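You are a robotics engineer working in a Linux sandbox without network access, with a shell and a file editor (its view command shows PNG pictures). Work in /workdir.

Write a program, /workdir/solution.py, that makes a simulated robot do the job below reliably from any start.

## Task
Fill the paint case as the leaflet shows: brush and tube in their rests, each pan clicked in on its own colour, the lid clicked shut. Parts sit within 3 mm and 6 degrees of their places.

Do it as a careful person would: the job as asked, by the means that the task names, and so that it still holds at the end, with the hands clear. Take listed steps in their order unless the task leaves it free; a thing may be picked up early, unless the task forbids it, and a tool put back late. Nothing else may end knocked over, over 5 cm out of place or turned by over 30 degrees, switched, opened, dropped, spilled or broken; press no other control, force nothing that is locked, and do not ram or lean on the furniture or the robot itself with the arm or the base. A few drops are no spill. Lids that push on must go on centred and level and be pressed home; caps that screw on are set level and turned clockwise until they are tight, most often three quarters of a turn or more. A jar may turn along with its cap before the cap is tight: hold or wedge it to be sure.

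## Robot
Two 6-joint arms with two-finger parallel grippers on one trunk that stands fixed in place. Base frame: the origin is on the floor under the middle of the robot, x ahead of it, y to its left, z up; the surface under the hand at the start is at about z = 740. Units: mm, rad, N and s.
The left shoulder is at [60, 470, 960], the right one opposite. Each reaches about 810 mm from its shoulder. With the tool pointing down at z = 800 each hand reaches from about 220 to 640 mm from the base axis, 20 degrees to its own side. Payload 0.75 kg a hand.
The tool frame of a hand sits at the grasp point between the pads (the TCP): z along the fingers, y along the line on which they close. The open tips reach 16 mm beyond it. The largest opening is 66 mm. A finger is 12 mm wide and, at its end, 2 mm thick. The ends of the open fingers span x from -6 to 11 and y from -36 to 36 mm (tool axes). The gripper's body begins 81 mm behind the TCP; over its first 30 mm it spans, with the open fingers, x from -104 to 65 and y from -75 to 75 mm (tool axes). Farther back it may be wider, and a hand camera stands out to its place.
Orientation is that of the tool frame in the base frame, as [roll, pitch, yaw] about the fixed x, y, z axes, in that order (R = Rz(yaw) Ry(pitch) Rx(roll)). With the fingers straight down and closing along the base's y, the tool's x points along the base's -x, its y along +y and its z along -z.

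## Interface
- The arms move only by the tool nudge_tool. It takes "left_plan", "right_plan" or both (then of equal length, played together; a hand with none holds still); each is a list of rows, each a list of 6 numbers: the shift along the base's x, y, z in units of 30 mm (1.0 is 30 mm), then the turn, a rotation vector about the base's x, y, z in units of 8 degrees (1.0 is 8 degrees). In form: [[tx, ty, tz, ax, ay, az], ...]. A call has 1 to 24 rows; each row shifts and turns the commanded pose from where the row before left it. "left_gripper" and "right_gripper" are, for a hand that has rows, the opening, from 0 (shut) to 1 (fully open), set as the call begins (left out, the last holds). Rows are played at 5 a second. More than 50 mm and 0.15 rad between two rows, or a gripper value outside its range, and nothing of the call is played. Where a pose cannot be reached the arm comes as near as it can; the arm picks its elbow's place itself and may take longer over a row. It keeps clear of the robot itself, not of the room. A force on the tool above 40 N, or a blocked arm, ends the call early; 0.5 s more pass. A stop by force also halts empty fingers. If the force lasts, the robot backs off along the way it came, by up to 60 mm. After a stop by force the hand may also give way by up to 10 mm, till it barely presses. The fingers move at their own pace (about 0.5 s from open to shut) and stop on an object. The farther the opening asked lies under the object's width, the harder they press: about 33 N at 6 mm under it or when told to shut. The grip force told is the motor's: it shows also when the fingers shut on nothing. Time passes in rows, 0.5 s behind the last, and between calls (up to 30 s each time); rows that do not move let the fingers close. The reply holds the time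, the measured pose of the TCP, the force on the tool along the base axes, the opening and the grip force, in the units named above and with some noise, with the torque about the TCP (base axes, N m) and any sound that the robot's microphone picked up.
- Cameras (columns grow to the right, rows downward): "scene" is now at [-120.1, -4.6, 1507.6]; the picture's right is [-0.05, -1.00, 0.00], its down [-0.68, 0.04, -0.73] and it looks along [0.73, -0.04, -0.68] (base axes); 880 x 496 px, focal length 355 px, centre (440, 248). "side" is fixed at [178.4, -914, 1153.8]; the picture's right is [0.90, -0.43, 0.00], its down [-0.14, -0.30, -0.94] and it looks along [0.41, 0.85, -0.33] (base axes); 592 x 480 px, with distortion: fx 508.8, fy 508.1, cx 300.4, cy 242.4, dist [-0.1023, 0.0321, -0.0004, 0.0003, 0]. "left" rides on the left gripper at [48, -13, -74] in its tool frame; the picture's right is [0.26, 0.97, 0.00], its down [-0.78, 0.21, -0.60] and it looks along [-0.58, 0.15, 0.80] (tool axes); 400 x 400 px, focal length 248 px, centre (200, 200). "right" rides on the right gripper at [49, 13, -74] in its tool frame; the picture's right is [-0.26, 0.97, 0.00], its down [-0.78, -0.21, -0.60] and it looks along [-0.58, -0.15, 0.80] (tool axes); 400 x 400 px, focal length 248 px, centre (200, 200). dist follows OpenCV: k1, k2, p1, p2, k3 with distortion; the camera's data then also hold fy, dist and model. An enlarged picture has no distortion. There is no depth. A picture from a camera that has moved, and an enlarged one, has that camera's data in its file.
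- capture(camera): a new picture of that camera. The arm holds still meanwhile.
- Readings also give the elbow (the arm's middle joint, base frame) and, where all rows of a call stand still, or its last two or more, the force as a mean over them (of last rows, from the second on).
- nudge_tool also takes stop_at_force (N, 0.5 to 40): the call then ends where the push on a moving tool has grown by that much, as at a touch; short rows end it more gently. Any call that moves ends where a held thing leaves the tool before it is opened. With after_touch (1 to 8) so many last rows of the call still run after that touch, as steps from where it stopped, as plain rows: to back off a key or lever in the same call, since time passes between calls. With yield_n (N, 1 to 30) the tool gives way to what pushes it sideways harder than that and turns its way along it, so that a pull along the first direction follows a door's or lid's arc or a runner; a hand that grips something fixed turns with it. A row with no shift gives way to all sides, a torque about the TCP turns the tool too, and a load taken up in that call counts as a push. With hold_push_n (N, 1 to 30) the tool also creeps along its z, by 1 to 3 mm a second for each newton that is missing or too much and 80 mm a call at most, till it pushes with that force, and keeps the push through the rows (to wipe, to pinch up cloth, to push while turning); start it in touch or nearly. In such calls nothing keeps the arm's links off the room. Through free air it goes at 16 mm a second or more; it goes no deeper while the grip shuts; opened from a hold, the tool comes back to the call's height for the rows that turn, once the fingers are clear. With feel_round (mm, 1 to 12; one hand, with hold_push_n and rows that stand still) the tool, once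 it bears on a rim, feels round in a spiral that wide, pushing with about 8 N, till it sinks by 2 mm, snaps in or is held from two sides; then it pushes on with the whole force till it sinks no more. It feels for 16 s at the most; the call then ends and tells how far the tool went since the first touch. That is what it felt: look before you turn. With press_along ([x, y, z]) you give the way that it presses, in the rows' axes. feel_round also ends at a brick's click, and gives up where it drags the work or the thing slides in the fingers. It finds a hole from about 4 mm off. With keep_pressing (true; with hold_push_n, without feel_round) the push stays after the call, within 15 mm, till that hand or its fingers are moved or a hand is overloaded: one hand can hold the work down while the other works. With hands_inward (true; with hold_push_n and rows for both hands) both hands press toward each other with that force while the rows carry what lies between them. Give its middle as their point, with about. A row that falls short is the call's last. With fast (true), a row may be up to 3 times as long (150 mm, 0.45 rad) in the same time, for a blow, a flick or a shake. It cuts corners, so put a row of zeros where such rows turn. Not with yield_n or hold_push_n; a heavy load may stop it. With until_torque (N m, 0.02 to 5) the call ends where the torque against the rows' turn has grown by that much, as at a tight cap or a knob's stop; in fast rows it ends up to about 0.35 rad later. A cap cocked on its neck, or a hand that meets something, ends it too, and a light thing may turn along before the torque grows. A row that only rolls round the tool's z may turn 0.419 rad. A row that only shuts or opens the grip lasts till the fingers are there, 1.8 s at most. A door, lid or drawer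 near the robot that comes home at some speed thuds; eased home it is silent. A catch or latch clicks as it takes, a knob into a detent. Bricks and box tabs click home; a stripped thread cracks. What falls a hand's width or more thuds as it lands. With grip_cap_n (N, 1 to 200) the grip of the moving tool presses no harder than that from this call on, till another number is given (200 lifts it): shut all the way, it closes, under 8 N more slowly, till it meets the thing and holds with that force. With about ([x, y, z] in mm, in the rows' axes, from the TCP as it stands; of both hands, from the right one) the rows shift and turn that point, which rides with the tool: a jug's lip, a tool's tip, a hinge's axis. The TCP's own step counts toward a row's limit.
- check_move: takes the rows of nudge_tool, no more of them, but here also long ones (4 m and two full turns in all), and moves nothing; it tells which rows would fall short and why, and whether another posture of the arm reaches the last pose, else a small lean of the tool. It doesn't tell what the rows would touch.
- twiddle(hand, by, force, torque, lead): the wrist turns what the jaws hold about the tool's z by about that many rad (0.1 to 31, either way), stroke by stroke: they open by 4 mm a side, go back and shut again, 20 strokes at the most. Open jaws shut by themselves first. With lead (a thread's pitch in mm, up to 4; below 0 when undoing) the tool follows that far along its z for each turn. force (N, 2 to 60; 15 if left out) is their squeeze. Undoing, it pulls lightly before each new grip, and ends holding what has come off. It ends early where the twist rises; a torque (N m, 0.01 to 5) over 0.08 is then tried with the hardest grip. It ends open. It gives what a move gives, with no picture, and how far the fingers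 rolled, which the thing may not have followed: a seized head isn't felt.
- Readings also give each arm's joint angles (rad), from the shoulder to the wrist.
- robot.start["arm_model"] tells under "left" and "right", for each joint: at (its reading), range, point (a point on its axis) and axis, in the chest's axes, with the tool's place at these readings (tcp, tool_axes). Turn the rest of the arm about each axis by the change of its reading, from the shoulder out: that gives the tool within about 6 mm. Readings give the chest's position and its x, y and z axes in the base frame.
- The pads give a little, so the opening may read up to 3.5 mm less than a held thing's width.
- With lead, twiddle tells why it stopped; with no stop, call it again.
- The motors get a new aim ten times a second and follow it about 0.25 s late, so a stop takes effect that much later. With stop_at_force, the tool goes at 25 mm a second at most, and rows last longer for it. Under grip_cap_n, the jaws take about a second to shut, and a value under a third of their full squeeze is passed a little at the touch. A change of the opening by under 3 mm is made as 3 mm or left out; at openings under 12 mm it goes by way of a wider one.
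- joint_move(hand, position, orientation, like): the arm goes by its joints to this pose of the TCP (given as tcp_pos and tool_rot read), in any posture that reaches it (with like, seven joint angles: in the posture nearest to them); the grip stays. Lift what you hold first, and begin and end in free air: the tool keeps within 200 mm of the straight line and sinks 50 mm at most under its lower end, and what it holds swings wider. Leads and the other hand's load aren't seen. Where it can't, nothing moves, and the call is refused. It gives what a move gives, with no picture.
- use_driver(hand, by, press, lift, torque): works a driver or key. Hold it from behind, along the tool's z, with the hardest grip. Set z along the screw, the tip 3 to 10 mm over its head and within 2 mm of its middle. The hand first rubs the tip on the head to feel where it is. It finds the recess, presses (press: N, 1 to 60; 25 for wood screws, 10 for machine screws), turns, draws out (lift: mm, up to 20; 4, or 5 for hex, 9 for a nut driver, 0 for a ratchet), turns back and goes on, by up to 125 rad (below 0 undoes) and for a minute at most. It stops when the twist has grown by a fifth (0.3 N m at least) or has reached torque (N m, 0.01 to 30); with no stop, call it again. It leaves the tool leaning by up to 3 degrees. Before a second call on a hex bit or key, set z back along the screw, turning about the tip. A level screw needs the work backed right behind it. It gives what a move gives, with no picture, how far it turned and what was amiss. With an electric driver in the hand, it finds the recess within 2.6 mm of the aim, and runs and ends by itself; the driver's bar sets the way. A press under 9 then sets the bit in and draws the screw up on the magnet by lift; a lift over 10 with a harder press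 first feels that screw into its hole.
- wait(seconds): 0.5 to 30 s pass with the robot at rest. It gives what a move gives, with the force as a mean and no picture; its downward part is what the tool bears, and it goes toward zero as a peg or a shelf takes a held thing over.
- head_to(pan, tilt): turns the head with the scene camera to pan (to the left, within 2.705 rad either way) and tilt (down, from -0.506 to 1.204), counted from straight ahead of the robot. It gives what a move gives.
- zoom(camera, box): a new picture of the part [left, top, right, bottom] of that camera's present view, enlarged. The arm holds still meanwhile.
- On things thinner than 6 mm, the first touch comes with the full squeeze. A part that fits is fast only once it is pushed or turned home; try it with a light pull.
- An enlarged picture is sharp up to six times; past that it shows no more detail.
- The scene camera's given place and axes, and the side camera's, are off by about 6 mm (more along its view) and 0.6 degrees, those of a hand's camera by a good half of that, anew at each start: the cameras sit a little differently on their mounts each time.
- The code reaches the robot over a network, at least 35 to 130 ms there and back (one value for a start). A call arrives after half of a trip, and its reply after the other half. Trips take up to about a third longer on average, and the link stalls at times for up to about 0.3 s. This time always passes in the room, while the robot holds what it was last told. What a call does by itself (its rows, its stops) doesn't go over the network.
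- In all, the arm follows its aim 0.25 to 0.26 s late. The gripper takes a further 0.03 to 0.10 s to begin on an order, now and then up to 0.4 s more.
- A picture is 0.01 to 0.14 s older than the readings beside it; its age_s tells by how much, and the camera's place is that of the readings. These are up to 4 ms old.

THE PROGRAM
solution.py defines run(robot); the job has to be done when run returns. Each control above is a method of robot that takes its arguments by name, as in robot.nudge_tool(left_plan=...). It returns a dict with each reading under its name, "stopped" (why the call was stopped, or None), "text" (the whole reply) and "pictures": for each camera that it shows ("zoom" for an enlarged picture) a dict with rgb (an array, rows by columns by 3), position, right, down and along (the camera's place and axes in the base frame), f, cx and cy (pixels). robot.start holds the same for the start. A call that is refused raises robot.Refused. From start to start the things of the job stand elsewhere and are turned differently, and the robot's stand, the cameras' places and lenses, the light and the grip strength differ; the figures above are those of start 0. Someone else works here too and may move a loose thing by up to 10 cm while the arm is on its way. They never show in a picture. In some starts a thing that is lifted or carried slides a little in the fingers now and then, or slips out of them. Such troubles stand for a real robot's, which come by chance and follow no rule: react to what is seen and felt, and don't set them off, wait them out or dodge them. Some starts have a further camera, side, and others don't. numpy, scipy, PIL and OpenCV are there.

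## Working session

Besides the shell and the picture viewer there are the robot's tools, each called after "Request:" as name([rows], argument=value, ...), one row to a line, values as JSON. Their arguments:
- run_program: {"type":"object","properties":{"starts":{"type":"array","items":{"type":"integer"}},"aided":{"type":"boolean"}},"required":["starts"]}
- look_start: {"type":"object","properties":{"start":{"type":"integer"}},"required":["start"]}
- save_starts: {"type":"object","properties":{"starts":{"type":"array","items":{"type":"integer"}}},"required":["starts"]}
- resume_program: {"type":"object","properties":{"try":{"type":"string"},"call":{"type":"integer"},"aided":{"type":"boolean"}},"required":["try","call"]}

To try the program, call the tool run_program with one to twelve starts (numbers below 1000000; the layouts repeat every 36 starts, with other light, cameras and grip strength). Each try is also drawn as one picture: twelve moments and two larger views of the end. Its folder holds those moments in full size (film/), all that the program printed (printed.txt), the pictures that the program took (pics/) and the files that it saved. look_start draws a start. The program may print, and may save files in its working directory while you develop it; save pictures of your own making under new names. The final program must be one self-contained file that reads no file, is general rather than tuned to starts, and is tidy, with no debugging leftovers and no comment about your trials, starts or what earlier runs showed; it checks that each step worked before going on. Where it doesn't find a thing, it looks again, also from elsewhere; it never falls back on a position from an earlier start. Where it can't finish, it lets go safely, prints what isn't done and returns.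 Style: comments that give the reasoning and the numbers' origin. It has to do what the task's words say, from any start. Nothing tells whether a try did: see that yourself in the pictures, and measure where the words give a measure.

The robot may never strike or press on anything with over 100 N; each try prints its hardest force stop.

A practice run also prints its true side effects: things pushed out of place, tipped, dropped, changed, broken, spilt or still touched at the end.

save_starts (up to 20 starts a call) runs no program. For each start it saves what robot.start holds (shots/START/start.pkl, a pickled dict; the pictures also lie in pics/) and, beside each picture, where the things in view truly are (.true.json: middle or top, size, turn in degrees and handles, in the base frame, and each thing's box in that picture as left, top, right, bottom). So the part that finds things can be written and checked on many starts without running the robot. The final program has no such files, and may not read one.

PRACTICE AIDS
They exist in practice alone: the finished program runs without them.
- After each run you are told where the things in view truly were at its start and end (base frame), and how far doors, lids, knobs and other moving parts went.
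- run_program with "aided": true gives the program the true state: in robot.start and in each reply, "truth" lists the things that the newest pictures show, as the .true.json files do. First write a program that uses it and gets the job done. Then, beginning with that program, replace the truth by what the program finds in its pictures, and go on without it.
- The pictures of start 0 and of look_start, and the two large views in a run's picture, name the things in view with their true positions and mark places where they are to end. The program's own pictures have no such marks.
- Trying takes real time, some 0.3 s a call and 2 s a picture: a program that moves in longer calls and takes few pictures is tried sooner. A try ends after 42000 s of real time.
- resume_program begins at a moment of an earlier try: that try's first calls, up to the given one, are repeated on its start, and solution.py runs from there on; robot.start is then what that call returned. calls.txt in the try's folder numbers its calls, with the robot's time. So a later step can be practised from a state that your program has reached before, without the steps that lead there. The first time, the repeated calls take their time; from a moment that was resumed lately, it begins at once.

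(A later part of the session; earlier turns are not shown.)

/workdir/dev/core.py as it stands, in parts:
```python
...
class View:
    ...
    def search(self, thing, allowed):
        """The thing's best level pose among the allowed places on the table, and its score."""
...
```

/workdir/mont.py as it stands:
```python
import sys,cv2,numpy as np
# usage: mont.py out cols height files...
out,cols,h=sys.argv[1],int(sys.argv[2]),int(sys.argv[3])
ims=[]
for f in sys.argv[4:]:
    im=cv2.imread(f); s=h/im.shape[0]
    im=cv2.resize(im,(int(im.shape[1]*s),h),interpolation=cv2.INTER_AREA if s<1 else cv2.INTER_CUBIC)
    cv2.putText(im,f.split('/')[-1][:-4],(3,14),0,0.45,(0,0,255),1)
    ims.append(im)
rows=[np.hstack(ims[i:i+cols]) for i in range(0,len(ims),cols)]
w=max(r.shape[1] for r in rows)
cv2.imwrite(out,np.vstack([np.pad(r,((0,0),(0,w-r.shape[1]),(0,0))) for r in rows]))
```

Request:
run_program(starts=[4,16,33,20,2,22,0,13], aided=true)

```text
start 4: the program ran to its end; ended at 400 s after 205 calls; force stops 0; side effects: none; picture: runs/021_start4/film.png
truly, at the start (base frame, mm): paint case middle [473.0, -44.0, 747.0], turned -179.0 degrees; short brush middle [643.0, 299.0, 754.0], turned -89.0 degrees; paint tube middle [516.0, 127.0, 751.0], turned 0.0 degrees; teal paint pan middle [443.0, 324.0, 751.0], turned 91.0 degrees; red paint pan middle [445.0, 249.0, 751.0], turned 91.0 degrees; black paint pan middle [446.0, 174.0, 751.0], turned 91.0 degrees; yellow paint pan middle [508.0, 325.0, 751.0], turned 91.0 degrees; purple paint pan middle [510.0, 250.0, 751.0], turned 91.0 degrees; white paint pan middle [532.0, 191.0, 751.0], turned 126.0 degrees; green paint pan middle [573.0, 327.0, 751.0], turned 91.0 degrees; pink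 paint pan middle [585.0, 188.0, 751.0], turned -75.0 degrees; blue paint pan middle [446.0, -266.0, 751.0], turned 89.0 degrees; brown paint pan middle [512.0, -267.0, 751.0], turned 89.0 degrees; orange paint pan middle [566.0, -288.0, 751.0], turned -18.0 degrees; grey paint pan middle [644.0, -271.0, 751.0], turned 89.0 degrees; case lid middle [541.0, -405.0, 762.0], turned -1.0 degrees
truly, at the end (base frame, mm): paint case middle [388.0, 19.0, 747.0], turned -179.0 degrees; short brush middle [643.0, 299.0, 754.0], turned -89.0 degrees; paint tube middle [516.0, 127.0, 751.0], turned 0.0 degrees; teal paint pan middle [443.0, 324.0, 751.0], turned 91.0 degrees; red paint pan middle [445.0, 249.0, 751.0], turned 91.0 degrees; black paint pan middle [446.0, 174.0, 751.0], turned 91.0 degrees; yellow paint pan middle [508.0, 325.0, 751.0], turned 91.0 degrees; purple paint pan middle [510.0, 250.0, 751.0], turned 91.0 degrees; white paint pan middle [532.0, 191.0, 751.0], turned 126.0 degrees; green paint pan middle [573.0, 327.0, 751.0], turned 91.0 degrees; pink paint pan middle [585.0, 188.0, 751.0], turned -75.0 degrees; blue paint pan middle [446.0, -266.0, 751.0], turned 89.0 degrees; brown paint pan middle [512.0, -267.0, 751.0], turned 89.0 degrees; orange paint pan middle [566.0, -288.0, 751.0], turned -18.0 degrees; grey paint pan middle [644.0, -271.0, 751.0], turned 89.0 degrees; case lid middle [541.0, -405.0, 762.0], turned -1.0 degrees
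VERDICT ['tube [-213.2 -105.7   -4. ]', 'brush [-220.8 -275.5   -1. ]', 'red [ -42. -265.   -2.]', 'yellow [ -30.3 -339.9   -2. ]', 'orange [-115.6  274.1   -2. ]', 'blue [-148.  250.   -2.]', 'purple [-183.  -264.8   -2. ]', 'pink [-218.9 -201.5   -2. ]', 'green [-133.3 -268.7   -2. ]', 'teal [  34.7 -268.    -2. ]', 'brown [-100.   324.1   -2. ]', 'grey [-307.9  330.4   -2. ]', 'white [-242.  -133.5   -2. ]', 'black [ -79.7 -118.    -2. ]', 'lid [-145.6  426.6   -3. ]'] ['tube [-213.2 -105.7   -4. ] 179', 'brush [-220.8 -275.5   -1. ] 90']
23 Setback: the hands' views of the case do not agree.
46 Setback: the hands' views of the case do not agree.
104 Setback: there is no way to take the tube.
112 Setback: there is no way to take the tube.
134 Setback: the hands' views of the case do not agree.
156 Setback: the hands' views of the case do not agree.
178 Setback: the hands' views of the case do not agree.
200 Setback: the hands' views of the case do not agree.
204 Not in place: tube, brush, red, yellow, orange, blue, purple, pink, green, teal, brown, grey, white, black, lid.
calls 205 sim 400s real 274s

start 16: the program ran to its end; ended at 1245 s after 744 calls; force stops 0; side effects: none; picture: runs/021_start16/film.png
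truly, at the start (base frame, mm): paint case middle [523.0, 4.0, 747.0], turned 10.0 degrees; short brush middle [650.0, 396.0, 754.0], turned -90.0 degrees; paint tube middle [632.0, 223.0, 751.0], turned -1.0 degrees; teal paint pan middle [450.0, 425.0, 751.0], turned 90.0 degrees; red paint pan middle [453.0, 333.0, 751.0], turned 20.0 degrees; black paint pan middle [464.0, 280.0, 751.0], turned 90.0 degrees; yellow paint pan middle [515.0, 425.0, 751.0], turned 90.0 degrees; purple paint pan middle [520.0, 317.0, 751.0], turned -93.0 degrees; white paint pan middle [518.0, 246.0, 751.0], turned 118.0 degrees; green paint pan middle [580.0, 425.0, 751.0], turned 90.0 degrees; pink paint pan middle [519.0, 368.0, 751.0], turned 65.0 degrees; blue paint pan middle [445.0, -166.0, 751.0], turned 90.0 degrees; brown paint pan middle [511.0, -166.0, 751.0], turned 90.0 degrees; orange paint pan middle [592.0, -184.0, 751.0], turned -100.0 degrees; grey paint pan middle [643.0, -165.0, 751.0], turned 90.0 degrees; case lid middle [545.0, -303.0, 762.0], turned 0.0 degrees
truly, at the end (base frame, mm): paint case middle [332.0, -14.0, 747.0], turned 80.0 degrees; short brush middle [326.0, -53.0, 755.0], turned 80.0 degrees; paint tube middle [346.0, 67.0, 755.0], turned 80.0 degrees; teal paint pan middle [352.0, -114.0, 753.0], turned 16.0 degrees; red paint pan middle [294.0, -27.0, 753.0], turned -61.0 degrees; black paint pan middle [472.0, 269.0, 751.0], turned 91.0 degrees; yellow paint pan middle [281.0, -102.0, 753.0], turned 14.0 degrees; purple paint pan middle [306.0, 48.0, 753.0], turned -133.0 degrees; white paint pan middle [527.0, 236.0, 751.0], turned 119.0 degrees; green paint pan middle [358.0, -76.0, 753.0], turned 31.0 degrees; pink paint pan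 middle [300.0, 11.0, 753.0], turned -5.0 degrees; blue paint pan middle [313.0, 86.0, 753.0], turned 129.0 degrees; brown paint pan middle [365.0, -39.0, 753.0], turned 113.0 degrees; orange paint pan middle [287.0, -64.0, 753.0], turned -66.0 degrees; grey paint pan middle [377.0, 32.0, 757.0], turned -172.0 degrees; case lid middle [545.0, -303.0, 762.0], turned 0.0 degrees
VERDICT ['grey [-3.9 -0.3  4. ]', 'white [ 185.1 -112.6   -2. ]', 'black [284.  -52.7  -2. ]', 'lid [-247.6 -259.9   -3. ]'] ['tube [-1.1  0.3  0. ] 0', 'brush [-0.4 -0.9  0. ] 0']
72 Setback: something is in the fingers' way.
88 Setback: something is in the fingers' way.
109 Setback: something is in the fingers' way.
316 Setback: the orange does not click in.
573 Setback: the grey does not click in.
656 Setback: the grey does not click in.
658 Setback: there is no way to carry the grey.
671 Setback: the grey is not where it was.
700 Setback: the grey is not where it was.
713 Setback: the grey is not where it was.
726 Setback: the grey is not where it was.
739 Setback: the grey is not where it was.
743 Not in place: grey, white, black, lid.
calls 744 sim 1245s real 1273s

start 33: the program ran to its end; ended at 1945 s after 1202 calls; force stops 0; side effects: none; picture: runs/021_start33/film.png
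truly, at the start (base frame, mm): paint case middle [549.0, -119.0, 747.0], turned -145.0 degrees; short brush middle [700.0, 246.0, 754.0], turned -90.0 degrees; paint tube middle [701.0, 147.0, 751.0], turned 4.0 degrees; teal paint pan middle [500.0, 275.0, 751.0], turned 90.0 degrees; red paint pan middle [488.0, 224.0, 751.0], turned -104.0 degrees; black paint pan middle [486.0, 109.0, 751.0], turned 178.0 degrees; yellow paint pan middle [565.0, 275.0, 751.0], turned 90.0 degrees; purple paint pan middle [572.0, 180.0, 751.0], turned -49.0 degrees; white paint pan middle [595.0, 97.0, 751.0], turned -144.0 degrees; green paint pan middle [630.0, 275.0, 751.0], turned 90.0 degrees; pink paint pan middle [628.0, 228.0, 751.0], turned 18.0 degrees; blue paint pan middle [469.0, -325.0, 751.0], turned 94.0 degrees; brown paint pan middle [535.0, -321.0, 751.0], turned 94.0 degrees; orange paint pan middle [601.0, -317.0, 751.0], turned 94.0 degrees; grey paint pan middle [671.0, -346.0, 751.0], turned 41.0 degrees; case lid middle [576.0, -456.0, 762.0], turned 4.0 degrees
truly, at the end (base frame, mm): paint case middle [343.0, 32.0, 747.0], turned 91.0 degrees; short brush middle [343.0, 13.0, 757.0], turned 92.0 degrees; paint tube middle [340.0, 132.0, 757.0], turned 94.0 degrees; teal paint pan middle [500.0, 274.0, 751.0], turned 90.0 degrees; red paint pan middle [307.0, 12.0, 753.0], turned -168.0 degrees; black paint pan middle [486.0, 108.0, 751.0], turned 179.0 degrees; yellow paint pan middle [309.0, -63.0, 753.0], turned 32.0 degrees; purple paint pan middle [572.0, 179.0, 751.0], turned -49.0 degrees; white paint pan middle [595.0, 96.0, 751.0], turned -144.0 degrees; green paint pan middle [630.0, 274.0, 751.0], turned 90.0 degrees; pink paint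 pan middle [628.0, 227.0, 751.0], turned 19.0 degrees; blue paint pan middle [469.0, -325.0, 751.0], turned 94.0 degrees; brown paint pan middle [535.0, -321.0, 751.0], turned 94.0 degrees; orange paint pan middle [601.0, -317.0, 751.0], turned 94.0 degrees; grey paint pan middle [671.0, -346.0, 751.0], turned 41.0 degrees; case lid middle [576.0, -456.0, 762.0], turned 4.0 degrees
VERDICT ['tube [16.7  1.3  2. ]', 'brush [20.   0.3  2. ]', 'orange [-296.4 -287.9   -2. ]', 'blue [-454.1 -155.8   -2. ]', 'purple [  86.  -267.5   -2. ]', 'pink [ 171.  -324.4   -2. ]', 'green [ 294.  -255.2   -2. ]', 'teal [ 334.2 -125.2   -2. ]', 'brown [-337.3 -149.8   -2. ]', 'grey [-440.7 -285.4   -2. ]', 'white [ -35.4 -217.1   -2. ]', 'black [  54.5 -108.3   -2. ]', 'lid [-492.  -224.4   -3. ]'] ['tube [16.7  1.3  2. ] 3', 'brush [20.   0.3  2. ] 1']
180 Setback: the brush is not where it was.
278 Setback: the brush is not where it was.
317 Setback: something is in the fingers' way.
399 Setback: something is in the fingers' way.
601 Setback: the yellow does not click in.
690 Setback: the yellow does not click in.
783 Setback: the yellow does not click in.
871 Setback: the yellow does not click in.
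973 Setback: the yellow does not click in.
997 Setback: the left arm stopped: stopped in row 4 (left hand): the held thing left the tool; the commanded pose is now the measured one.
1092 Setback: the yellow does not click in.
1193 Setback: the yellow does not click in.
1201 Not in place: yellow, orange, blue, purple, pink, green, teal, brown, grey, white, black, lid.
calls 1202 sim 1945s real 1901s

start 20: the program ran to its end; ended at 1158 s after 674 calls; force stops 0; side effects: none; picture: runs/021_start20/film.png
truly, at the start (base frame, mm): paint case middle [547.0, -85.0, 747.0], turned 28.0 degrees; short brush middle [641.0, 250.0, 754.0], turned -89.0 degrees; paint tube middle [568.0, 102.0, 751.0], turned 112.0 degrees; teal paint pan middle [441.0, 274.0, 751.0], turned 91.0 degrees; red paint pan middle [477.0, 180.0, 751.0], turned 6.0 degrees; black paint pan middle [444.0, 124.0, 751.0], turned 91.0 degrees; yellow paint pan middle [506.0, 276.0, 751.0], turned 91.0 degrees; purple paint pan middle [516.0, 229.0, 751.0], turned -170.0 degrees; white paint pan middle [531.0, 165.0, 751.0], turned -177.0 degrees; green paint pan middle [571.0, 277.0, 751.0], turned 91.0 degrees; pink paint pan middle [585.0, 216.0, 751.0], turned 114.0 degrees; blue paint pan middle [446.0, -328.0, 751.0], turned 90.0 degrees; brown paint pan middle [512.0, -328.0, 751.0], turned 90.0 degrees; orange paint pan middle [588.0, -369.0, 751.0], turned -87.0 degrees; grey paint pan middle [644.0, -328.0, 751.0], turned 90.0 degrees; case lid middle [545.0, -465.0, 762.0], turned 0.0 degrees
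truly, at the end (base frame, mm): paint case middle [317.0, 6.0, 747.0], turned -90.0 degrees; short brush middle [317.0, 48.0, 755.0], turned -91.0 degrees; paint tube middle [316.0, -74.0, 755.0], turned -90.0 degrees; teal paint pan middle [281.0, 101.0, 753.0], turned 44.0 degrees; red paint pan middle [353.0, 25.0, 753.0], turned -7.0 degrees; black paint pan middle [281.0, -13.0, 753.0], turned 27.0 degrees; yellow paint pan middle [353.0, 101.0, 753.0], turned 69.0 degrees; purple paint pan middle [352.0, -51.0, 753.0], turned 174.0 degrees; white paint pan middle [280.0, -89.0, 753.0], turned 91.0 degrees; green paint pan middle [281.0, 63.0, 753.0], turned 31.0 degrees; pink paint pan middle [353.0, -13.0, 753.0], turned 15.0 degrees; blue paint pan middle [352.0, -89.0, 753.0], turned 97.0 degrees; brown paint pan middle [281.0, 25.0, 753.0], turned 156.0 degrees; orange paint pan middle [353.0, 63.0, 753.0], turned -109.0 degrees; grey paint pan middle [280.0, -51.0, 753.0], turned -154.0 degrees; case lid middle [317.0, 6.0, 765.0], turned 90.0 degrees
VERDICT ['tube [-3.3 -1.   0. ]'] ['tube [-3.3 -1.   0. ] 0', 'brush [-3.  0.  0.] -1']
26 Setback: the case is not where it was.
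309 Setback: the green is not where it was.
427 Setback: the white is not where it was.
612 Setback: the lid does not click in.
673 The case is filled and shut.
calls 674 sim 1158s real 1156s

start 2: the program ran to its end; ended at 1177 s after 701 calls; force stops 0; side effects: none; picture: runs/021_start2/film.png
truly, at the start (base frame, mm): paint case middle [491.0, -130.0, 747.0], turned 36.0 degrees; short brush middle [631.0, 207.0, 754.0], turned -92.0 degrees; paint tube middle [573.0, 84.0, 751.0], turned -67.0 degrees; teal paint pan middle [433.0, 244.0, 751.0], turned 88.0 degrees; red paint pan middle [485.0, 194.0, 751.0], turned 116.0 degrees; black paint pan middle [426.0, 94.0, 751.0], turned 88.0 degrees; yellow paint pan middle [498.0, 242.0, 751.0], turned 88.0 degrees; purple paint pan middle [482.0, 143.0, 751.0], turned -87.0 degrees; white paint pan middle [491.0, 92.0, 751.0], turned 88.0 degrees; green paint pan middle [563.0, 239.0, 751.0], turned 88.0 degrees; pink paint pan middle [586.0, 176.0, 751.0], turned -27.0 degrees; blue paint pan middle [440.0, -358.0, 751.0], turned 95.0 degrees; brown paint pan middle [497.0, -375.0, 751.0], turned -87.0 degrees; orange paint pan middle [571.0, -346.0, 751.0], turned 95.0 degrees; grey paint pan middle [644.0, -326.0, 751.0], turned -140.0 degrees; case lid middle [550.0, -486.0, 762.0], turned 5.0 degrees
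truly, at the end (base frame, mm): paint case middle [373.0, -62.0, 747.0], turned -3.0 degrees; short brush middle [335.0, -59.0, 755.0], turned -3.0 degrees; paint tube middle [456.0, -66.0, 755.0], turned -3.0 degrees; teal paint pan middle [276.0, -93.0, 753.0], turned -35.0 degrees; red paint pan middle [356.0, -25.0, 753.0], turned 178.0 degrees; black paint pan middle [390.0, -99.0, 753.0], turned -132.0 degrees; yellow paint pan middle [280.0, -21.0, 753.0], turned 38.0 degrees; purple paint pan middle [431.0, -29.0, 753.0], turned -104.0 degrees; white paint pan middle [466.0, -102.0, 753.0], turned 159.0 degrees; green paint pan middle [314.0, -95.0, 753.0], turned 93.0 degrees; pink paint pan middle [394.0, -27.0, 753.0], turned -47.0 degrees; blue paint pan middle [469.0, -31.0, 753.0], turned 141.0 degrees; brown paint pan middle [352.0, -97.0, 753.0], turned -51.0 degrees; orange paint pan middle [318.0, -23.0, 753.0], turned 94.0 degrees; grey paint pan middle [428.0, -101.0, 753.0], turned -106.0 degrees; case lid middle [373.0, -62.0, 765.0], turned -3.0 degrees
VERDICT ok ['tube [-0.2  0.3  0. ] 0', 'brush [0.9 1.  0. ] 0']
95 Setback: something is in the fingers' way.
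355 Setback: the teal does not click in.
504 Setback: the black is not where it was.
589 Setback: the black does not click in.
660 Setback: something is in the fingers' way.
700 The case is filled and shut.
calls 701 sim 1177s real 1166s

start 22: the program ran to its end; ended at 1066 s after 577 calls; force stops 0; side effects: none; picture: runs/021_start22/film.png
truly, at the start (base frame, mm): paint case middle [485.0, -87.0, 747.0], turned -77.0 degrees; short brush middle [639.0, 257.0, 754.0], turned -92.0 degrees; paint tube middle [634.0, 126.0, 754.0], turned -92.0 degrees; teal paint pan middle [441.0, 294.0, 751.0], turned 88.0 degrees; red paint pan middle [435.0, 246.0, 751.0], turned -169.0 degrees; black paint pan middle [435.0, 144.0, 751.0], turned 88.0 degrees; yellow paint pan middle [506.0, 291.0, 751.0], turned 88.0 degrees; purple paint pan middle [537.0, 239.0, 751.0], turned 126.0 degrees; white paint pan middle [523.0, 114.0, 751.0], turned -134.0 degrees; green paint pan middle [571.0, 289.0, 751.0], turned 88.0 degrees; pink paint pan middle [584.0, 135.0, 751.0], turned 123.0 degrees; blue paint pan middle [425.0, -296.0, 751.0], turned 89.0 degrees; brown paint pan middle [491.0, -297.0, 751.0], turned 89.0 degrees; orange paint pan middle [557.0, -297.0, 751.0], turned 89.0 degrees; grey paint pan middle [610.0, -284.0, 751.0], turned 94.0 degrees; case lid middle [523.0, -434.0, 762.0], turned -1.0 degrees
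truly, at the end (base frame, mm): paint case middle [340.0, -51.0, 747.0], turned -108.0 degrees; short brush middle [353.0, -13.0, 755.0], turned -108.0 degrees; paint tube middle [312.0, -137.0, 757.0], turned -107.0 degrees; teal paint pan middle [439.0, 294.0, 751.0], turned 88.0 degrees; red paint pan middle [381.0, -44.0, 753.0], turned 154.0 degrees; black paint pan middle [433.0, 144.0, 751.0], turned 88.0 degrees; yellow paint pan middle [405.0, 28.0, 753.0], turned 53.0 degrees; purple paint pan middle [538.0, 234.0, 751.0], turned -159.0 degrees; white paint pan middle [521.0, 114.0, 751.0], turned -134.0 degrees; green paint pan middle [569.0, 289.0, 751.0], turned 88.0 degrees; pink paint pan middle [582.0, 135.0, 751.0], turned 123.0 degrees; blue paint pan middle [345.0, -152.0, 753.0], turned 114.0 degrees; brown paint pan middle [491.0, -297.0, 751.0], turned 89.0 degrees; orange paint pan middle [393.0, -8.0, 753.0], turned 131.0 degrees; grey paint pan middle [610.0, -284.0, 751.0], turned 94.0 degrees; case lid middle [523.0, -434.0, 762.0], turned -1.0 degrees
VERDICT ['tube [ 7.1 -0.1  2. ]', 'purple [-389.2   64.2   -2. ]', 'pink [-270.7  136.7   -2. ]', 'green [-337.1  148.7   -2. ]', 'teal [-263.7   23.5   -2. ]', 'brown [206.3 255.6  -2. ]', 'grey [ 81.2 364.8  -2. ]', 'white [-307.9  157.2   -2. ]', 'black [-233.2   64.2   -2. ]', 'lid [307.7 292.4  -3. ]'] ['tube [ 7.1 -0.1  2. ] 1', 'brush [-1.2  0.6  0. ] 0']
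63 Setback: the tube is not where it was.
164 Setback: something is in the fingers' way.
244 Setback: the purple is not where it was.
283 Setback: the purple is not where it was.
340 Setback: the purple is not where it was.
384 Setback: the purple is not where it was.
431 Setback: the purple is not where it was.
477 Setback: the purple is not where it was.
521 Setback: the purple is not where it was.
567 Setback: the purple is not where it was.
576 Not in place: purple, pink, green, teal, brown, grey, white, black, lid.
calls 577 sim 1066s real 956s

start 0: the program ran to its end; ended at 1073 s after 632 calls; force stops 0; side effects: none; picture: runs/021_start0/film.png
truly, at the start (base frame, mm): paint case middle [540.0, -77.0, 747.0], turned -50.0 degrees; short brush middle [699.0, 314.0, 754.0], turned -89.0 degrees; paint tube middle [649.0, 213.0, 751.0], turned -12.0 degrees; teal paint pan middle [498.0, 340.0, 751.0], turned 91.0 degrees; red paint pan middle [500.0, 265.0, 751.0], turned 91.0 degrees; black paint pan middle [501.0, 190.0, 751.0], turned 91.0 degrees; yellow paint pan middle [563.0, 341.0, 751.0], turned 91.0 degrees; purple paint pan middle [557.0, 246.0, 751.0], turned -151.0 degrees; white paint pan middle [576.0, 180.0, 751.0], turned -102.0 degrees; green paint pan middle [628.0, 342.0, 751.0], turned 91.0 degrees; pink paint pan middle [630.0, 267.0, 751.0], turned 91.0 degrees; blue paint pan middle [481.0, -283.0, 751.0], turned 89.0 degrees; brown paint pan middle [547.0, -313.0, 751.0], turned -108.0 degrees; orange paint pan middle [601.0, -293.0, 751.0], turned 56.0 degrees; grey paint pan middle [672.0, -303.0, 751.0], turned 175.0 degrees; case lid middle [578.0, -422.0, 762.0], turned -1.0 degrees
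truly, at the end (base frame, mm): paint case middle [361.0, 1.0, 747.0], turned -120.0 degrees; short brush middle [380.0, 34.0, 755.0], turned -120.0 degrees; paint tube middle [319.0, -71.0, 755.0], turned -120.0 degrees; teal paint pan middle [496.0, 340.0, 751.0], turned 91.0 degrees; red paint pan middle [402.0, 0.0, 753.0], turned 65.0 degrees; black paint pan middle [499.0, 190.0, 751.0], turned 91.0 degrees; yellow paint pan middle [440.0, 66.0, 753.0], turned 54.0 degrees; purple paint pan middle [555.0, 246.0, 751.0], turned -150.0 degrees; white paint pan middle [574.0, 180.0, 751.0], turned -102.0 degrees; green paint pan middle [626.0, 342.0, 751.0], turned 91.0 degrees; pink paint pan middle [628.0, 267.0, 751.0], turned 91.0 degrees; blue paint pan middle [481.0, -283.0, 751.0], turned 89.0 degrees; brown paint pan middle [609.0, -299.0, 751.0], turned -108.0 degrees; orange paint pan middle [635.0, -277.0, 759.0], turned -81.0 degrees; grey paint pan middle [673.0, -303.0, 751.0], turned 175.0 degrees; case lid middle [583.0, -422.0, 762.0], turned -2.0 degrees
VERDICT ['orange [160.8 340.3   6. ]', 'blue [ 91.  209.9  -2. ]', 'purple [-366.2    9.5   -2. ]', 'pink [-382.9   62.2   -2. ]', 'green [-370.8   95.    -2. ]', 'teal [-266.1  -16.6   -2. ]', 'brown [154.8 400.8  -2. ]', 'grey [ 50.3 458.2  -2. ]', 'white [-356.5  131.    -2. ]', 'black [-251.7   61.    -2. ]', 'lid [255.3 403.8  -3. ]'] ['tube [ 0.1 -0.4  0. ] 0', 'brush [ 0.9 -0.   0. ] 0']
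64 Setback: the left arm stopped: stopped in row 3 (left hand): the held thing left the tool; the commanded pose is now the measured one.
97 Setback: something is in the fingers' way.
242 Setback: there is no way to carry the orange.
264 Setback: something is in the fingers' way.
349 Setback: the orange does not click in.
375 Setback: the fingers missed the orange.
459 Setback: the orange does not click in.
524 Setback: the orange does not click in.
609 Setback: the orange does not click in.
627 Setback: there is no way to take the orange.
631 Not in place: orange, blue, purple, pink, green, teal, brown, grey, white, black, lid.
calls 632 sim 1073s real 1013s

start 13: the program ran to its end; ended at 969 s after 544 calls; force stops 0; side effects: none; picture: runs/021_start13/film.png
truly, at the start (base frame, mm): paint case middle [597.0, 47.0, 747.0], turned 28.0 degrees; short brush middle [693.0, 398.0, 754.0], turned -94.0 degrees; paint tube middle [683.0, 267.0, 754.0], turned -94.0 degrees; teal paint pan middle [495.0, 441.0, 751.0], turned 86.0 degrees; red paint pan middle [490.0, 366.0, 751.0], turned 86.0 degrees; black paint pan middle [484.0, 291.0, 751.0], turned 86.0 degrees; yellow paint pan middle [560.0, 436.0, 751.0], turned 86.0 degrees; purple paint pan middle [581.0, 340.0, 751.0], turned -141.0 degrees; white paint pan middle [549.0, 287.0, 751.0], turned 86.0 degrees; green paint pan middle [625.0, 432.0, 751.0], turned 86.0 degrees; pink paint pan middle [620.0, 254.0, 751.0], turned -159.0 degrees; blue paint pan middle [496.0, -178.0, 751.0], turned 90.0 degrees; brown paint pan middle [562.0, -178.0, 751.0], turned 90.0 degrees; orange paint pan middle [628.0, -178.0, 751.0], turned 90.0 degrees; grey paint pan middle [694.0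, -178.0, 751.0], turned 90.0 degrees; case lid middle [593.0, -292.0, 762.0], turned -174.0 degrees
truly, at the end (base frame, mm): paint case middle [336.0, 15.0, 747.0], turned 87.0 degrees; short brush middle [335.0, -23.0, 755.0], turned 87.0 degrees; paint tube middle [340.0, 99.0, 755.0], turned 87.0 degrees; teal paint pan middle [368.0, -82.0, 753.0], turned 29.0 degrees; red paint pan middle [300.0, -3.0, 753.0], turned 41.0 degrees; black paint pan middle [373.0, 32.0, 753.0], turned 52.0 degrees; yellow paint pan middle [296.0, -79.0, 753.0], turned 8.0 degrees; purple paint pan middle [303.0, 73.0, 753.0], turned -180.0 degrees; white paint pan middle [377.0, 108.0, 753.0], turned 66.0 degrees; green paint pan middle [370.0, -44.0, 753.0], turned 27.0 degrees; pink paint pan middle [301.0, 35.0, 753.0], turned 157.0 degrees; blue paint pan middle [305.0, 111.0, 753.0], turned 137.0 degrees; brown paint pan middle [372.0, -6.0, 753.0], turned 178.0 degrees; orange paint pan middle [298.0, -41.0, 753.0], turned 143.0 degrees; grey paint pan middle [375.0, 70.0, 753.0], turned 101.0 degrees; case lid middle [336.0, 15.0, 765.0], turned -93.0 degrees
VERDICT ok ['tube [0.8 0.4 0. ] 0', 'brush [ 1. -1.  0.] 0']
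131 Setback: something is in the fingers' way.
320 Setback: the purple is not where it was.
543 The case is filled and shut.
calls 544 sim 969s real 839s
```

```bash
cd /workdir/runs && echo "--- 4"; grep -E "calib|##|off" 021_start4/log.txt | cut -c1-170 | head -24; echo "--- in the way"; for s in 16 2 22 0 13 33; do grep -B2 "fingers' way" 021_start$s/log.txt | grep settle | cut -c1-120 | sed "s/^/$s: /"; done
```

```text
--- 4
6    off {'tube': 7, 'brush': 6, 'red': 5, 'yellow': 5, 'orange': 8, 'blue': 7, 'purple': 6, 'pink': 6, 'green': 6, 'teal': 5, 'brown': 7, 'grey': 9, 'white': 6, 'black':
10  calib 0.3 [array([ -4.9, -19.7,  -0.2,  45.5,  43. ,   5.7]), array([-0.,  0., -0., -0., -0.,  0.])] [469.8 -48.8] [473.0, -44.0, 747.0]
12  calib 1.3 [array([-18. , -48. ,  56. ,  48.5,  17.5, -30.4]), array([-0., -0., -0.,  0.,  0.,  0.])] [471.6 -43.7] [473.0, -44.0, 747.0]
15  calib 4.2 [array([-11.6, -55.1,  67.2,  36.4,   5.9,  -4.8]), array([ 0.,  0., -0.,  0.,  0.,  0.])] [468.9 -42.9] [473.0, -44.0, 747.0]
19  calib 4.2 [array([-14.9, -54.1,  65.9,  36.5,   5.4,  -5. ]), array([-21.3,   1.4,  -1.9,  39.9, -14.1,  -7.7])] [470.8 -41.9] [473.0, -44.0, 747.0]
21  calib 4.2 [array([-16.9, -53.5,  65. ,  36.5,   5. ,  -2.2]), array([-25.5,   3.1,  -3.4,  46.8, -16.2,  -7.8])] [472.  -41.4] [473.0, -44.0, 747.0]
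23  calib 4.2 [array([-16.3, -53.4,  64.8,  36.5,   4.9,  -0.6]), array([-25.1,   2.1,  -1.8,  46.9, -16.5,  -6.8])] [471.8 -41.7] [473.0, -44.0, 747.0]
23  calib 4.2 [array([-16.3, -53.4,  64.8,  36.5,   4.9,  -0.6]), array([-25.1,   2.1,  -1.8,  46.9, -16.5,  -6.8])] [471.8 -41.7] [473.0, -44.0, 747.0]
23 ## 23 Setback: the hands' views of the case do not agree.
29    off {'tube': 7, 'brush': 6, 'red': 5, 'yellow': 5, 'orange': 8, 'blue': 7, 'purple': 6, 'pink': 6, 'green': 6, 'teal': 4, 'brown': 7, 'grey': 9, 'white': 6, 'black'
33  calib 0.3 [array([ -5.3, -18. ,   0.5,  46.3,  41.7,   3. ]), array([ 0.,  0., -0., -0., -0.,  0.])] [469.6 -49. ] [473.0, -44.0, 747.0]
35  calib 1.4 [array([-16. , -44. ,  50.3,  48. ,  20. , -27.3]), array([-0., -0.,  0.,  0.,  0., -0.])] [471.2 -44.1] [473.0, -44.0, 747.0]
38  calib 4.2 [array([-16.2, -41.5,  46.8,  38.6,   9. , -18.4]), array([ 0., -0.,  0., -0., -0., -0.])] [472.8 -44.7] [473.0, -44.0, 747.0]
42  calib 4.2 [array([-17.5, -41. ,  46.1,  38.7,   8.6, -18. ]), array([-15.5,   1.5,  -2.4,  39.4, -13.6, -11.1])] [473.6 -44.3] [473.0, -44.0, 747.0]
44  calib 4.2 [array([-20. , -40.6,  45.5,  38.4,   8.1, -13.9]), array([-20. ,   4.4,  -6.1,  46.7, -15.3, -10.1])] [475.1 -43.5] [473.0, -44.0, 747.0]
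46  calib 4.1 [array([-18.7, -40.4,  45.3,  38.2,   7.9, -11.1]), array([-19.4,   2.6,  -3.2,  46.9, -15.4,  -9. ])] [474.5 -44.1] [473.0, -44.0, 747.0]
46  calib 4.1 [array([-18.7, -40.4,  45.3,  38.2,   7.9, -11.1]), array([-19.4,   2.6,  -3.2,  46.9, -15.4,  -9. ])] [474.5 -44.1] [473.0, -44.0, 747.0]
46 ## 46 Setback: the hands' views of the case do not agree.
52    off {'tube': 7, 'brush': 6, 'red': 5, 'yellow': 5, 'orange': 8, 'blue': 7, 'purple': 6, 'pink': 6, 'green': 6, 'teal': 5, 'brown': 7, 'grey': 9, 'white': 6, 'black'
56  calib 0.3 [array([ -5.2, -14.1,   1.5,  41.7,  38. ,  -3. ]), array([ 0.,  0.,  0., -0.,  0., -0.])] [467.8 -47.9] [473.0, -44.0, 747.0]
58  calib 0.9 [array([-13.9, -34. ,  39.9,  43.2,  22.8, -27.4]), array([ 0., -0., -0., -0., -0.,  0.])] [468.9 -43.5] [473.0, -44.0, 747.0]
61  calib 2.6 [array([-13.1, -31.4,  37.1,  38. ,  14. , -19.5]), array([ 0., -0., -0., -0., -0.,  0.])] [469.7 -44.7] [473.0, -44.0, 747.0]
65  calib 2.6 [array([-16.6, -30.9,  36.5,  38.1,  13.6, -19.7]), array([-18.9,   1.1,  -1.5,  40.1, -12.9,  -4.9])] [471.6 -43.5] [473.0, -44.0, 747.0]
67  calib 2.5 [array([-18.8, -30.6,  36. ,  37.9,  13.2, -16.7]), array([-22.6,   1.2,  -0. ,  46.2, -17.7,  -4.4])] [472.9 -42.7] [473.0, -44.0, 747.0]
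--- in the way
16: 68  settle left 0.1 [0.1 0.1 0. ] F [-4.2  1.6  0.3] lean 13 at [634.6 225.3 763.2]
16: 72  settle left 5.0 [1.9 0.9 4.6] F [-5.1  2.5  2.3] lean 13 at [636.7 222.5 747.6]
16: 84  settle left 1.5 [ 1.3 -0.3  0.5] F [ 1.4 -0.7  0.5] lean 17 at [637.8 224.5 762.7]
16: 88  settle left 3.2 [1.6 2.5 1.1] F [ 0.8 -0.1  0.2] lean 17 at [639.9 220.4 747.4]
16: 105  settle left 4.2 [-0.8  0.1 -4.1] F [ 7.3 -2.2 -1.4] lean 14 at [636.2 222.4 762.4]
16: 109  settle left 8.1 [ 2.8 -1.9  7.3] F [ 5.4 -1.7  7.3] lean 14 at [640.1 221.8 746.9]
2: 91  settle left 1.5 [-0.9 -0.6 -1. ] F [-5.4  2.8  0.4] lean 10 at [626.4 216.9 766.1]
2: 95  settle left 5.6 [-0.6  0.6 -5.6] F [ 7.5 -3.7 -1.2] lean 10 at [629.2 216.8 750.4]
2: 656  settle right 1.9 [0.7 1.8 0.1] F [3.2 0.4 0.7] lean 0 at [ 559.4 -477.   786.4]
2: 660  settle right 3.0 [-0.8 -0.6 -2.9] F [-0.2  0.1 -1.5] lean 0 at [ 559.4 -477.   770.4]
22: 160  settle left 1.1 [ 0.2  0.4 -1. ] F [-0.2 -0.2 -0.3] lean 15 at [499.  296.3 767.8]
22: 164  settle left 3.5 [-2.   0.4 -2.9] F [-0.9 -0.1 -1.7] lean 15 at [497.8 292.3 752.4]
0: 93  settle right 1.7 [1.5 0.1 0.6] F [-0.1 -1.3 -0.4] lean 0 at [321.6 -67.9 767.8]
0: 97  settle right 3.1 [ 1.9  2.4 -0.1] F [2.3 4.2 0.1] lean 0 at [321.6 -67.9 751.8]
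0: 260  settle right 4.6 [-0.9  1.2 -4.4] F [ 2.4  0.9 -1.1] lean 15 at [ 618.4 -334.3  768.1]
0: 264  settle right 3.2 [-0.2  0.9 -3. ] F [ 6.5  2.  -2. ] lean 15 at [ 618.7 -338.4  752.7]
13: 127  settle left 3.9 [-0.2  1.1 -3.7] F [ 2.  -4.3 -1.6] lean 0 at [342.8 -23.  769.4]
13: 131  settle left 3.8 [ 0.1  0.9 -3.7] F [ 1.8 -1.1 -1.1] lean 0 at [342.8 -23.  753.4]
33: 313  settle left 0.7 [ 0.5 -0.3  0.3] F [-2.5  4.6 -0.2] lean 3 at [316.8 -10.5 763. ]
33: 317  settle left 4.1 [ 1.3 -1.7  3.5] F [-3.1  5.3  2.7] lean 3 at [317.3 -11.1 747.1]
33: 395  settle left 2.4 [-1.3 -0.  -2. ] F [ 0.  -0.5 -1. ] lean 6 at [340.2  14.4 772.6]
33: 399  settle left 3.2 [-1.   1.  -2.9] F [-0.7  2.4 -1.1] lean 6 at [338.6  15.  756.7]
```

```bash
cd /workdir/runs && cat > ../dev/lowstat.py <<'EOF'
import sys,re,glob,numpy as np
# one line per try at lowering: result, z at 7 N, last force, lateral reading
for f in sorted(glob.glob(f'/workdir/runs/{sys.argv[1]}_start*/log.txt')):
    out=[];P=[];pop=False;last=None
    for l in open(f):
        m=re.search(r'press (\d+) \[(.*?)\] \[(.*?)\]',l)
        if m: P.append((int(m[1]),np.array(m[2].split(),float),np.array(m[3].split(),float)))
        if 'pop' in l and 'REPLY' in l: pop=True
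        m=re.search(r'lower (\w+) (True|False)',l)
        if m and P:
            p=P[min(1,len(P)-1)]
            out.append((f"{m[1]}:" if m[1]!=last else '')+f"{'+' if m[2]=='True' else 'P' if pop else '-'}{p[1][2]:.1f}/{P[-1][2][2]:.0f}"); P=[];pop=False;last=m[1]
    print(f.split('/')[3][4:],*out)
EOF
python ../dev/lowstat.py 021 | cut -c1-520
```

```text
start0 red:+2.0/18 yellow:+1.1/20 orange:-0.8/24 -7.2/-1 -1.7/31 -0.3/32 -3.0/32 -1.3/31 -1.3/30 -5.3/13 -6.4/12 -5.8/14 --0.6/26 -5.9/13 -6.3/13 -6.1/12 --0.7/24 --0.5/27 -2.8/33 -5.9/10
start13 red:+-0.3/18 yellow:-5.0/14 +0.1/19 orange:+0.9/24 blue:+0.7/21 purple:+0.6/15 pink:+0.2/19 green:+1.2/16 teal:+1.6/21 brown:+1.1/25 grey:+-0.9/16 white:+0.0/19 black:+0.6/17 lid:+-2.3/20
start16 red:+1.2/17 yellow:+1.7/18 orange:-0.5/24 --2.9/27 --3.8/27 --3.9/26 -0.3/22 +-0.4/16 blue:+-0.4/15 purple:+1.2/20 pink:+0.8/18 green:+1.2/17 teal:+1.4/22 brown:+-0.1/11 grey:-0.5/25 -0.1/28 -0.2/28 -2.1/28 -0.8/24 -0.3/29 -0.8/27 -0.4/32
start2 red:+1.0/18 yellow:+0.7/18 orange:+2.3/24 blue:+0.2/19 purple:+1.1/19 pink:+1.5/15 green:+1.2/18 teal:--9.2/22 --4.7/22 -2.8/22 --3.0/22 +1.1/19 brown:+1.7/24 grey:+1.3/19 white:+0.8/21 black:-0.5/23 --8.5/27 -0.9/26 -2.0/26 -2.5/25 -1.9/28 +0.2/14 lid:+-1.9/19
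start20 red:+1.2/25 yellow:+0.5/20 orange:+0.9/17 blue:+0.5/19 purple:+0.6/21 pink:+0.8/16 green:+0.8/15 teal:+-0.1/18 brown:+0.7/20 grey:-4.6/16 +-0.5/21 white:-3.8/12 +-0.9/19 black:-1.9/27 -6.0/14 -1.7/24 +0.8/15 lid:--2.6/31 --2.4/31 --2.3/32 --2.1/31 --0.5/34 +-2.7/17
start22 red:+0.3/18 yellow:+0.6/19 orange:+1.5/17 blue:+1.4/21 purple:--8.6/23 --0.7/26 --8.2/23 -1.7/20 --8.3/23 --8.4/22 --0.5/22
start33 red:+0.4/22 yellow:-1.7/24 --8.7/25 --11.7/20 --10.4/24 -1.6/26 --1.0/35 --0.7/30 --7.8/27 -1.3/27 --0.7/26 --1.3/28 --5.2/28 --0.5/29 -0.6/27 --0.5/25 --2.9/27 --0.1/30 -0.6/27 -1.4/28 --3.0/29 -2.8/34 -4.8/17 -1.5/34 -1.9/26 -2.6/30 -0.1/24 --1.0/25 --1.2/26
start4
```

```bash
cd /workdir/runs && f() { awk -v a=$2 -v b=$3 '$1>=a && $1<=b' 021_start$1/log.txt | grep -E "locate|lower|REPLY|##" | grep -v FALLEN | sed -E 's/ +/ /g; s/share //; s/locate //' | cut -c1-150; }; echo "-- 22 purple"; f 22 222 245; echo "-- 2 teal"; f 2 292 330;  echo "-- 16 grey"; f 16 505 545
```

```text
-- 22 purple
222 blue HELD 0.71 n 47 moved [ 0.1 -0.4 -0.4] [ 0. -0. 0.] at [ 350.6 -160. 780.5] 52.4 true ([354.0, -162.0, 781.0], 115.0, 0)
222 blue SLID 0.60 n 40 moved [ 4. -1.8 -6.6] [ 0.1 -9.1 0. ] at [ 354.2 -157.8 774.3] 52.3 true ([354.0, -162.0, 781.0], 115.0, 0)
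222 case LYING 1.00 n 59 moved [-0. -0.2 -0.3] [ 0. 0. -0.] at [343.9 -58.2 745.9] -107.7 true ([348.0, -61.0, 747.0], -108.0, 0)
231 REPLY nudge_tool None ['heard: snap']
232 lower blue True [0.7 0.4 0.4] [0.3 1. 2.2]
238 purple LYING 0.99 n 78 moved [-0.1 1.1 -0.3] [ 0. 0. -6.4] at [530.5 241.4 750.7] -54.2 true ([535.0, 239.0, 751.0], 126.0, 0)
244 purple HELD 0.34 n 26 moved [-0.5 -0.1 -0.7] [-0. 0. 0.2] at [ 360.2 -123.7 779.7] -67.3 true ([365.0, -125.0, 781.0], 93.0, 0)
244 purple SLID 0.35 n 28 moved [ -1. -0.1 -14.8] [0.3 7.6 0.2] at [ 360. -123.2 765.6] -67.2 true ([365.0, -125.0, 781.0], 93.0, 0)
244 ## 244 Setback: the purple is not where it was.
-- 2 teal
305 lower teal False [ 1.7 2.1 -6.3] [ 1.9 -4.9 -0.8]
307 teal HELD 0.49 n 34 moved [ 1.8 -1.6 0.2] [-0. 0. 0.6] at [281.5 -93.2 776. ] -71.3 true ([272.0, -84.0, 791.0], 52.0, 1)
307 teal SLID 0.56 n 41 moved [ 1.6 -1.8 2.5] [-0. 16.1 0.6] at [281.3 -93.1 778.4] -71.3 true ([272.0, -84.0, 791.0], 52.0, 1)
307 case LYING 0.90 n 112 moved [0.4 0.3 0.3] [-0.2 0.1 -0.7] at [378.3 -60.2 746.5] -2.6 true ([375.0, -64.0, 747.0], -3.0, 0)
319 REPLY nudge_tool None ["left hand out of reach, approached as far as the arm can: row 1 (row 1: the arm would meet the robot's body; short by 5.0 
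320 REPLY nudge_tool None ["left hand out of reach, approached as far as the arm can: row 1 (row 1: the arm would meet the robot's body; short by 5.0 
321 lower teal False [-0. 2.3 -3.8] [-0.7 2.2 0.1]
323 teal HELD 0.46 n 39 moved [-1.9 0.1 2.4] [-0.1 -0.2 0.6] at [286.3 -96.2 789.8] -91.7 true ([282.0, -85.0, 796.0], 30.0, 22)
323 teal SLID 0.60 n 52 moved [-3.5 -0.3 3.4] [-0. -1.8 0.6] at [286. -94.5 790.7] -91.7 true ([282.0, -85.0, 796.0], 30.0, 22)
323 case LYING 0.97 n 93 moved [-0.6 -0.8 -0.9] [ 0.1 -0.1 0.3] at [377.7 -61. 745.6] -2.4 true ([375.0, -64.0, 747.0], -3.0, 0)
-- 16 grey
507 grey HELD 0.76 n 55 moved [-0.2 -0.2 -0.8] [-0.1 0.1 -0.5] at [385.5 45.5 776.7] 59.7 true ([384.0, 46.0, 779.0], 123.0, 1)
507 grey SLID 0.76 n 54 moved [ 0.2 -0.3 -1.6] [ 0. -4.4 -0.5] at [385.8 45.8 775.9] 59.6 true ([384.0, 46.0, 779.0], 123.0, 1)
507 case LYING 0.93 n 88 moved [ 0. 1.6 -0.3] [ 0. -0.1 0.2] at [340.2 -2.6 744.9] 80.2 true ([340.0, -2.0, 747.0], 81.0, 0)
522 lower grey False [-0.6 -2.6 -3.4] [-0.3 -0.1 -0.3]
524 grey HELD 0.79 n 59 moved [ 2.4 -0.3 3.8] [-0. -0.4 0.1] at [386.8 49.3 783.2] 60.3 true ([385.0, 50.0, 786.0], 123.0, 1)
524 grey SLID 0.82 n 63 moved [ 2.2 -0.3 3.6] [ 0.3 -5.3 0.1] at [386.7 49.1 783. ] 60.3 true ([385.0, 50.0, 786.0], 123.0, 1)
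524 case LYING 0.90 n 79 moved [-1.9 1. 0. ] [-0. -0.1 -0.2] at [338.9 -4.3 744.9] 80.0 true ([339.0, -4.0, 747.0], 81.0, 0)
539 lower grey False [ 0.6 -0.5 0.4] [1.8 3.4 0.6]
541 grey HELD 0.77 n 55 moved [-0.3 0.3 0.5] [ 0.1 0.2 -0.6] at [383.2 44. 779.9] 79.7 true ([382.0, 44.0, 782.0], 143.0, 0)
541 grey SLID 0.48 n 44 moved [ 21.5 -1.7 -15.1] [ -0.2 -40.4 -0.5] at [389. 65.1 764.2] 79.8 true ([382.0, 44.0, 782.0], 143.0, 0)
541 case LYING 0.89 n 94 moved [-1.5 0.8 -0.1] [ 0. -0.1 -0.3] at [337.8 -5.6 744.8] 79.7 true ([338.0, -6.0, 747.0], 81.0, 0)
```

```bash
cd /workdir/runs && grep -h "out of reach" 021_start*/log.txt | sed -E 's/^[0-9]+ +//' | cut -c1-330 | sed -E 's/[0-9.]+/N/g' | sort | uniq -c | sort -rn | head -5; grep -c "out of reach" 021_start*/log.txt; grep -m1 "out of reach" 021_start2/log.txt | cut -c1-420; awk '$1>=284 && $1<=305' 021_start2/log.txt | grep -v -E "FALLEN|SLID" | sed -E 's/ +/ /g' | cut -c1-130; awk '$1>=508 && $1<=522' 021_start16/log.txt | sed -E 's/ +/ /g' | cut -c1-100;  cd ..; python mont.py pics/a.png 4 400 runs/021_start22/ov/244_purple_HELD.jpg runs/021_start2/ov/307_teal_HELD.jpg runs/021_start16/ov/507_grey_HELD.jpg runs/021_start16/ov/524_grey_HELD.jpg
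```

```text
      2 REPLY nudge_tool None ["left hand out of reach, approached as far as the arm can: row N (row N: the arm would meet the robot's body; short by N mm and N rad)"]
021_start0/log.txt:0
021_start13/log.txt:0
021_start16/log.txt:0
021_start2/log.txt:2
021_start20/log.txt:0
021_start22/log.txt:0
021_start33/log.txt:0
021_start4/log.txt:0
319    REPLY nudge_tool None ["left hand out of reach, approached as far as the arm can: row 1 (row 1: the arm would meet the robot's body; short by 5.0 mm and 0.017 rad)"]
285 settle left 1.0 [ 0.9 0.1 -0.6] F [ 0.8 -0.5 -1.3] lean 8 at [427.9 251.6 767.5]
286 settle left 0.6 [0.6 0.1 0.2] F [-0.3 0.7 -0.7] lean 8 at [429.7 250.3 751.6]
287 grip left 0 -> 28.7 F [ 1.5 0.1 -0.1]
290 locate teal HELD share 0.24 n 18 moved [ 1.7 3.1 -1.2] [0.1 0.1 0. ] at [282.5 -90.9 781.5] -133.7 true ([277.0, -91.0, 781.0]
290 locate case LYING share 0.90 n 88 moved [ 1.7 -2.7 -1. ] [ 0. -0. 1.8] at [377.9 -60.5 746.3] -1.9 true ([375.0, -65.0, 747.0]
294 settle left 4.5 [-0.3 1.5 -4.2] F [-1.1 1.7 -1.6] lean 7 at [286.2 -82.6 779.6]
296 press 3 [ 0.1 1.6 -2.4] [ 1.4 -2.2 0.8] 28.7
297 press 7 [-0.4 5. -9.2] [-3. 6.9 5.1] 28.7
298 press 11 [-0.4 4.9 -9.3] [-1. 4. 10.] 28.7
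299 press 14 [-0.4 5. -9.5] [ 0.5 -2.3 13.4] 28.7
300 press 17 [-0.7 5.3 -9.5] [-0.9 0.1 17.6] 28.7
301 press 20 [-0.8 5.3 -9.6] [ 2.9 -3.7 17.4] 28.7
302 press 23 [-0.9 5.2 -9.6] [-1.8 2.4 19.4] 28.7
303 press 26 [ -1. 5.4 -10.1] [-0.3 0.4 20. ] 28.7
304 press 29 [ -1. 5.3 -10.2] [ 0.6 -0.8 22.2] 28.7
305 lower teal False [ 1.7 2.1 -6.3] [ 1.9 -4.9 -0.8]
511 settle right 1.2 [-0. -1.2 -0.2] F [-1.6 -2.4 -1. ] lean 20 at [386. 49.1 764.1]
513 press 3 [ 0.8 -0.3 2.1] [2. 2. 2.8] 28.4
514 press 7 [ 0.3 -1.3 0.5] [ 0.7 1.3 11.8] 28.4
515 press 11 [ 0.3 -1.3 0.5] [ 1.3 2.4 13.5] 28.4
516 press 14 [ 0.3 -1.3 0.4] [ 3.5 4.7 17.2] 28.4
517 press 17 [ 0.1 -1.6 -0.3] [ 2. 2.1 16.7] 28.4
518 press 20 [-0. -1.6 -0.4] [ 3.4 4.5 18.2] 28.4
519 press 23 [-0.6 -2.8 -3.2] [ 4.6 7.6 20.3] 28.4
520 press 26 [-0.7 -3. -3.6] [ 6.2 8.6 23.7] 28.6
521 press 29 [-0.7 -3.3 -4. ] [ 7. 9.3 25.2] 28.6
522 lower grey False [-0.6 -2.6 -3.4] [-0.3 -0.1 -0.3]
```

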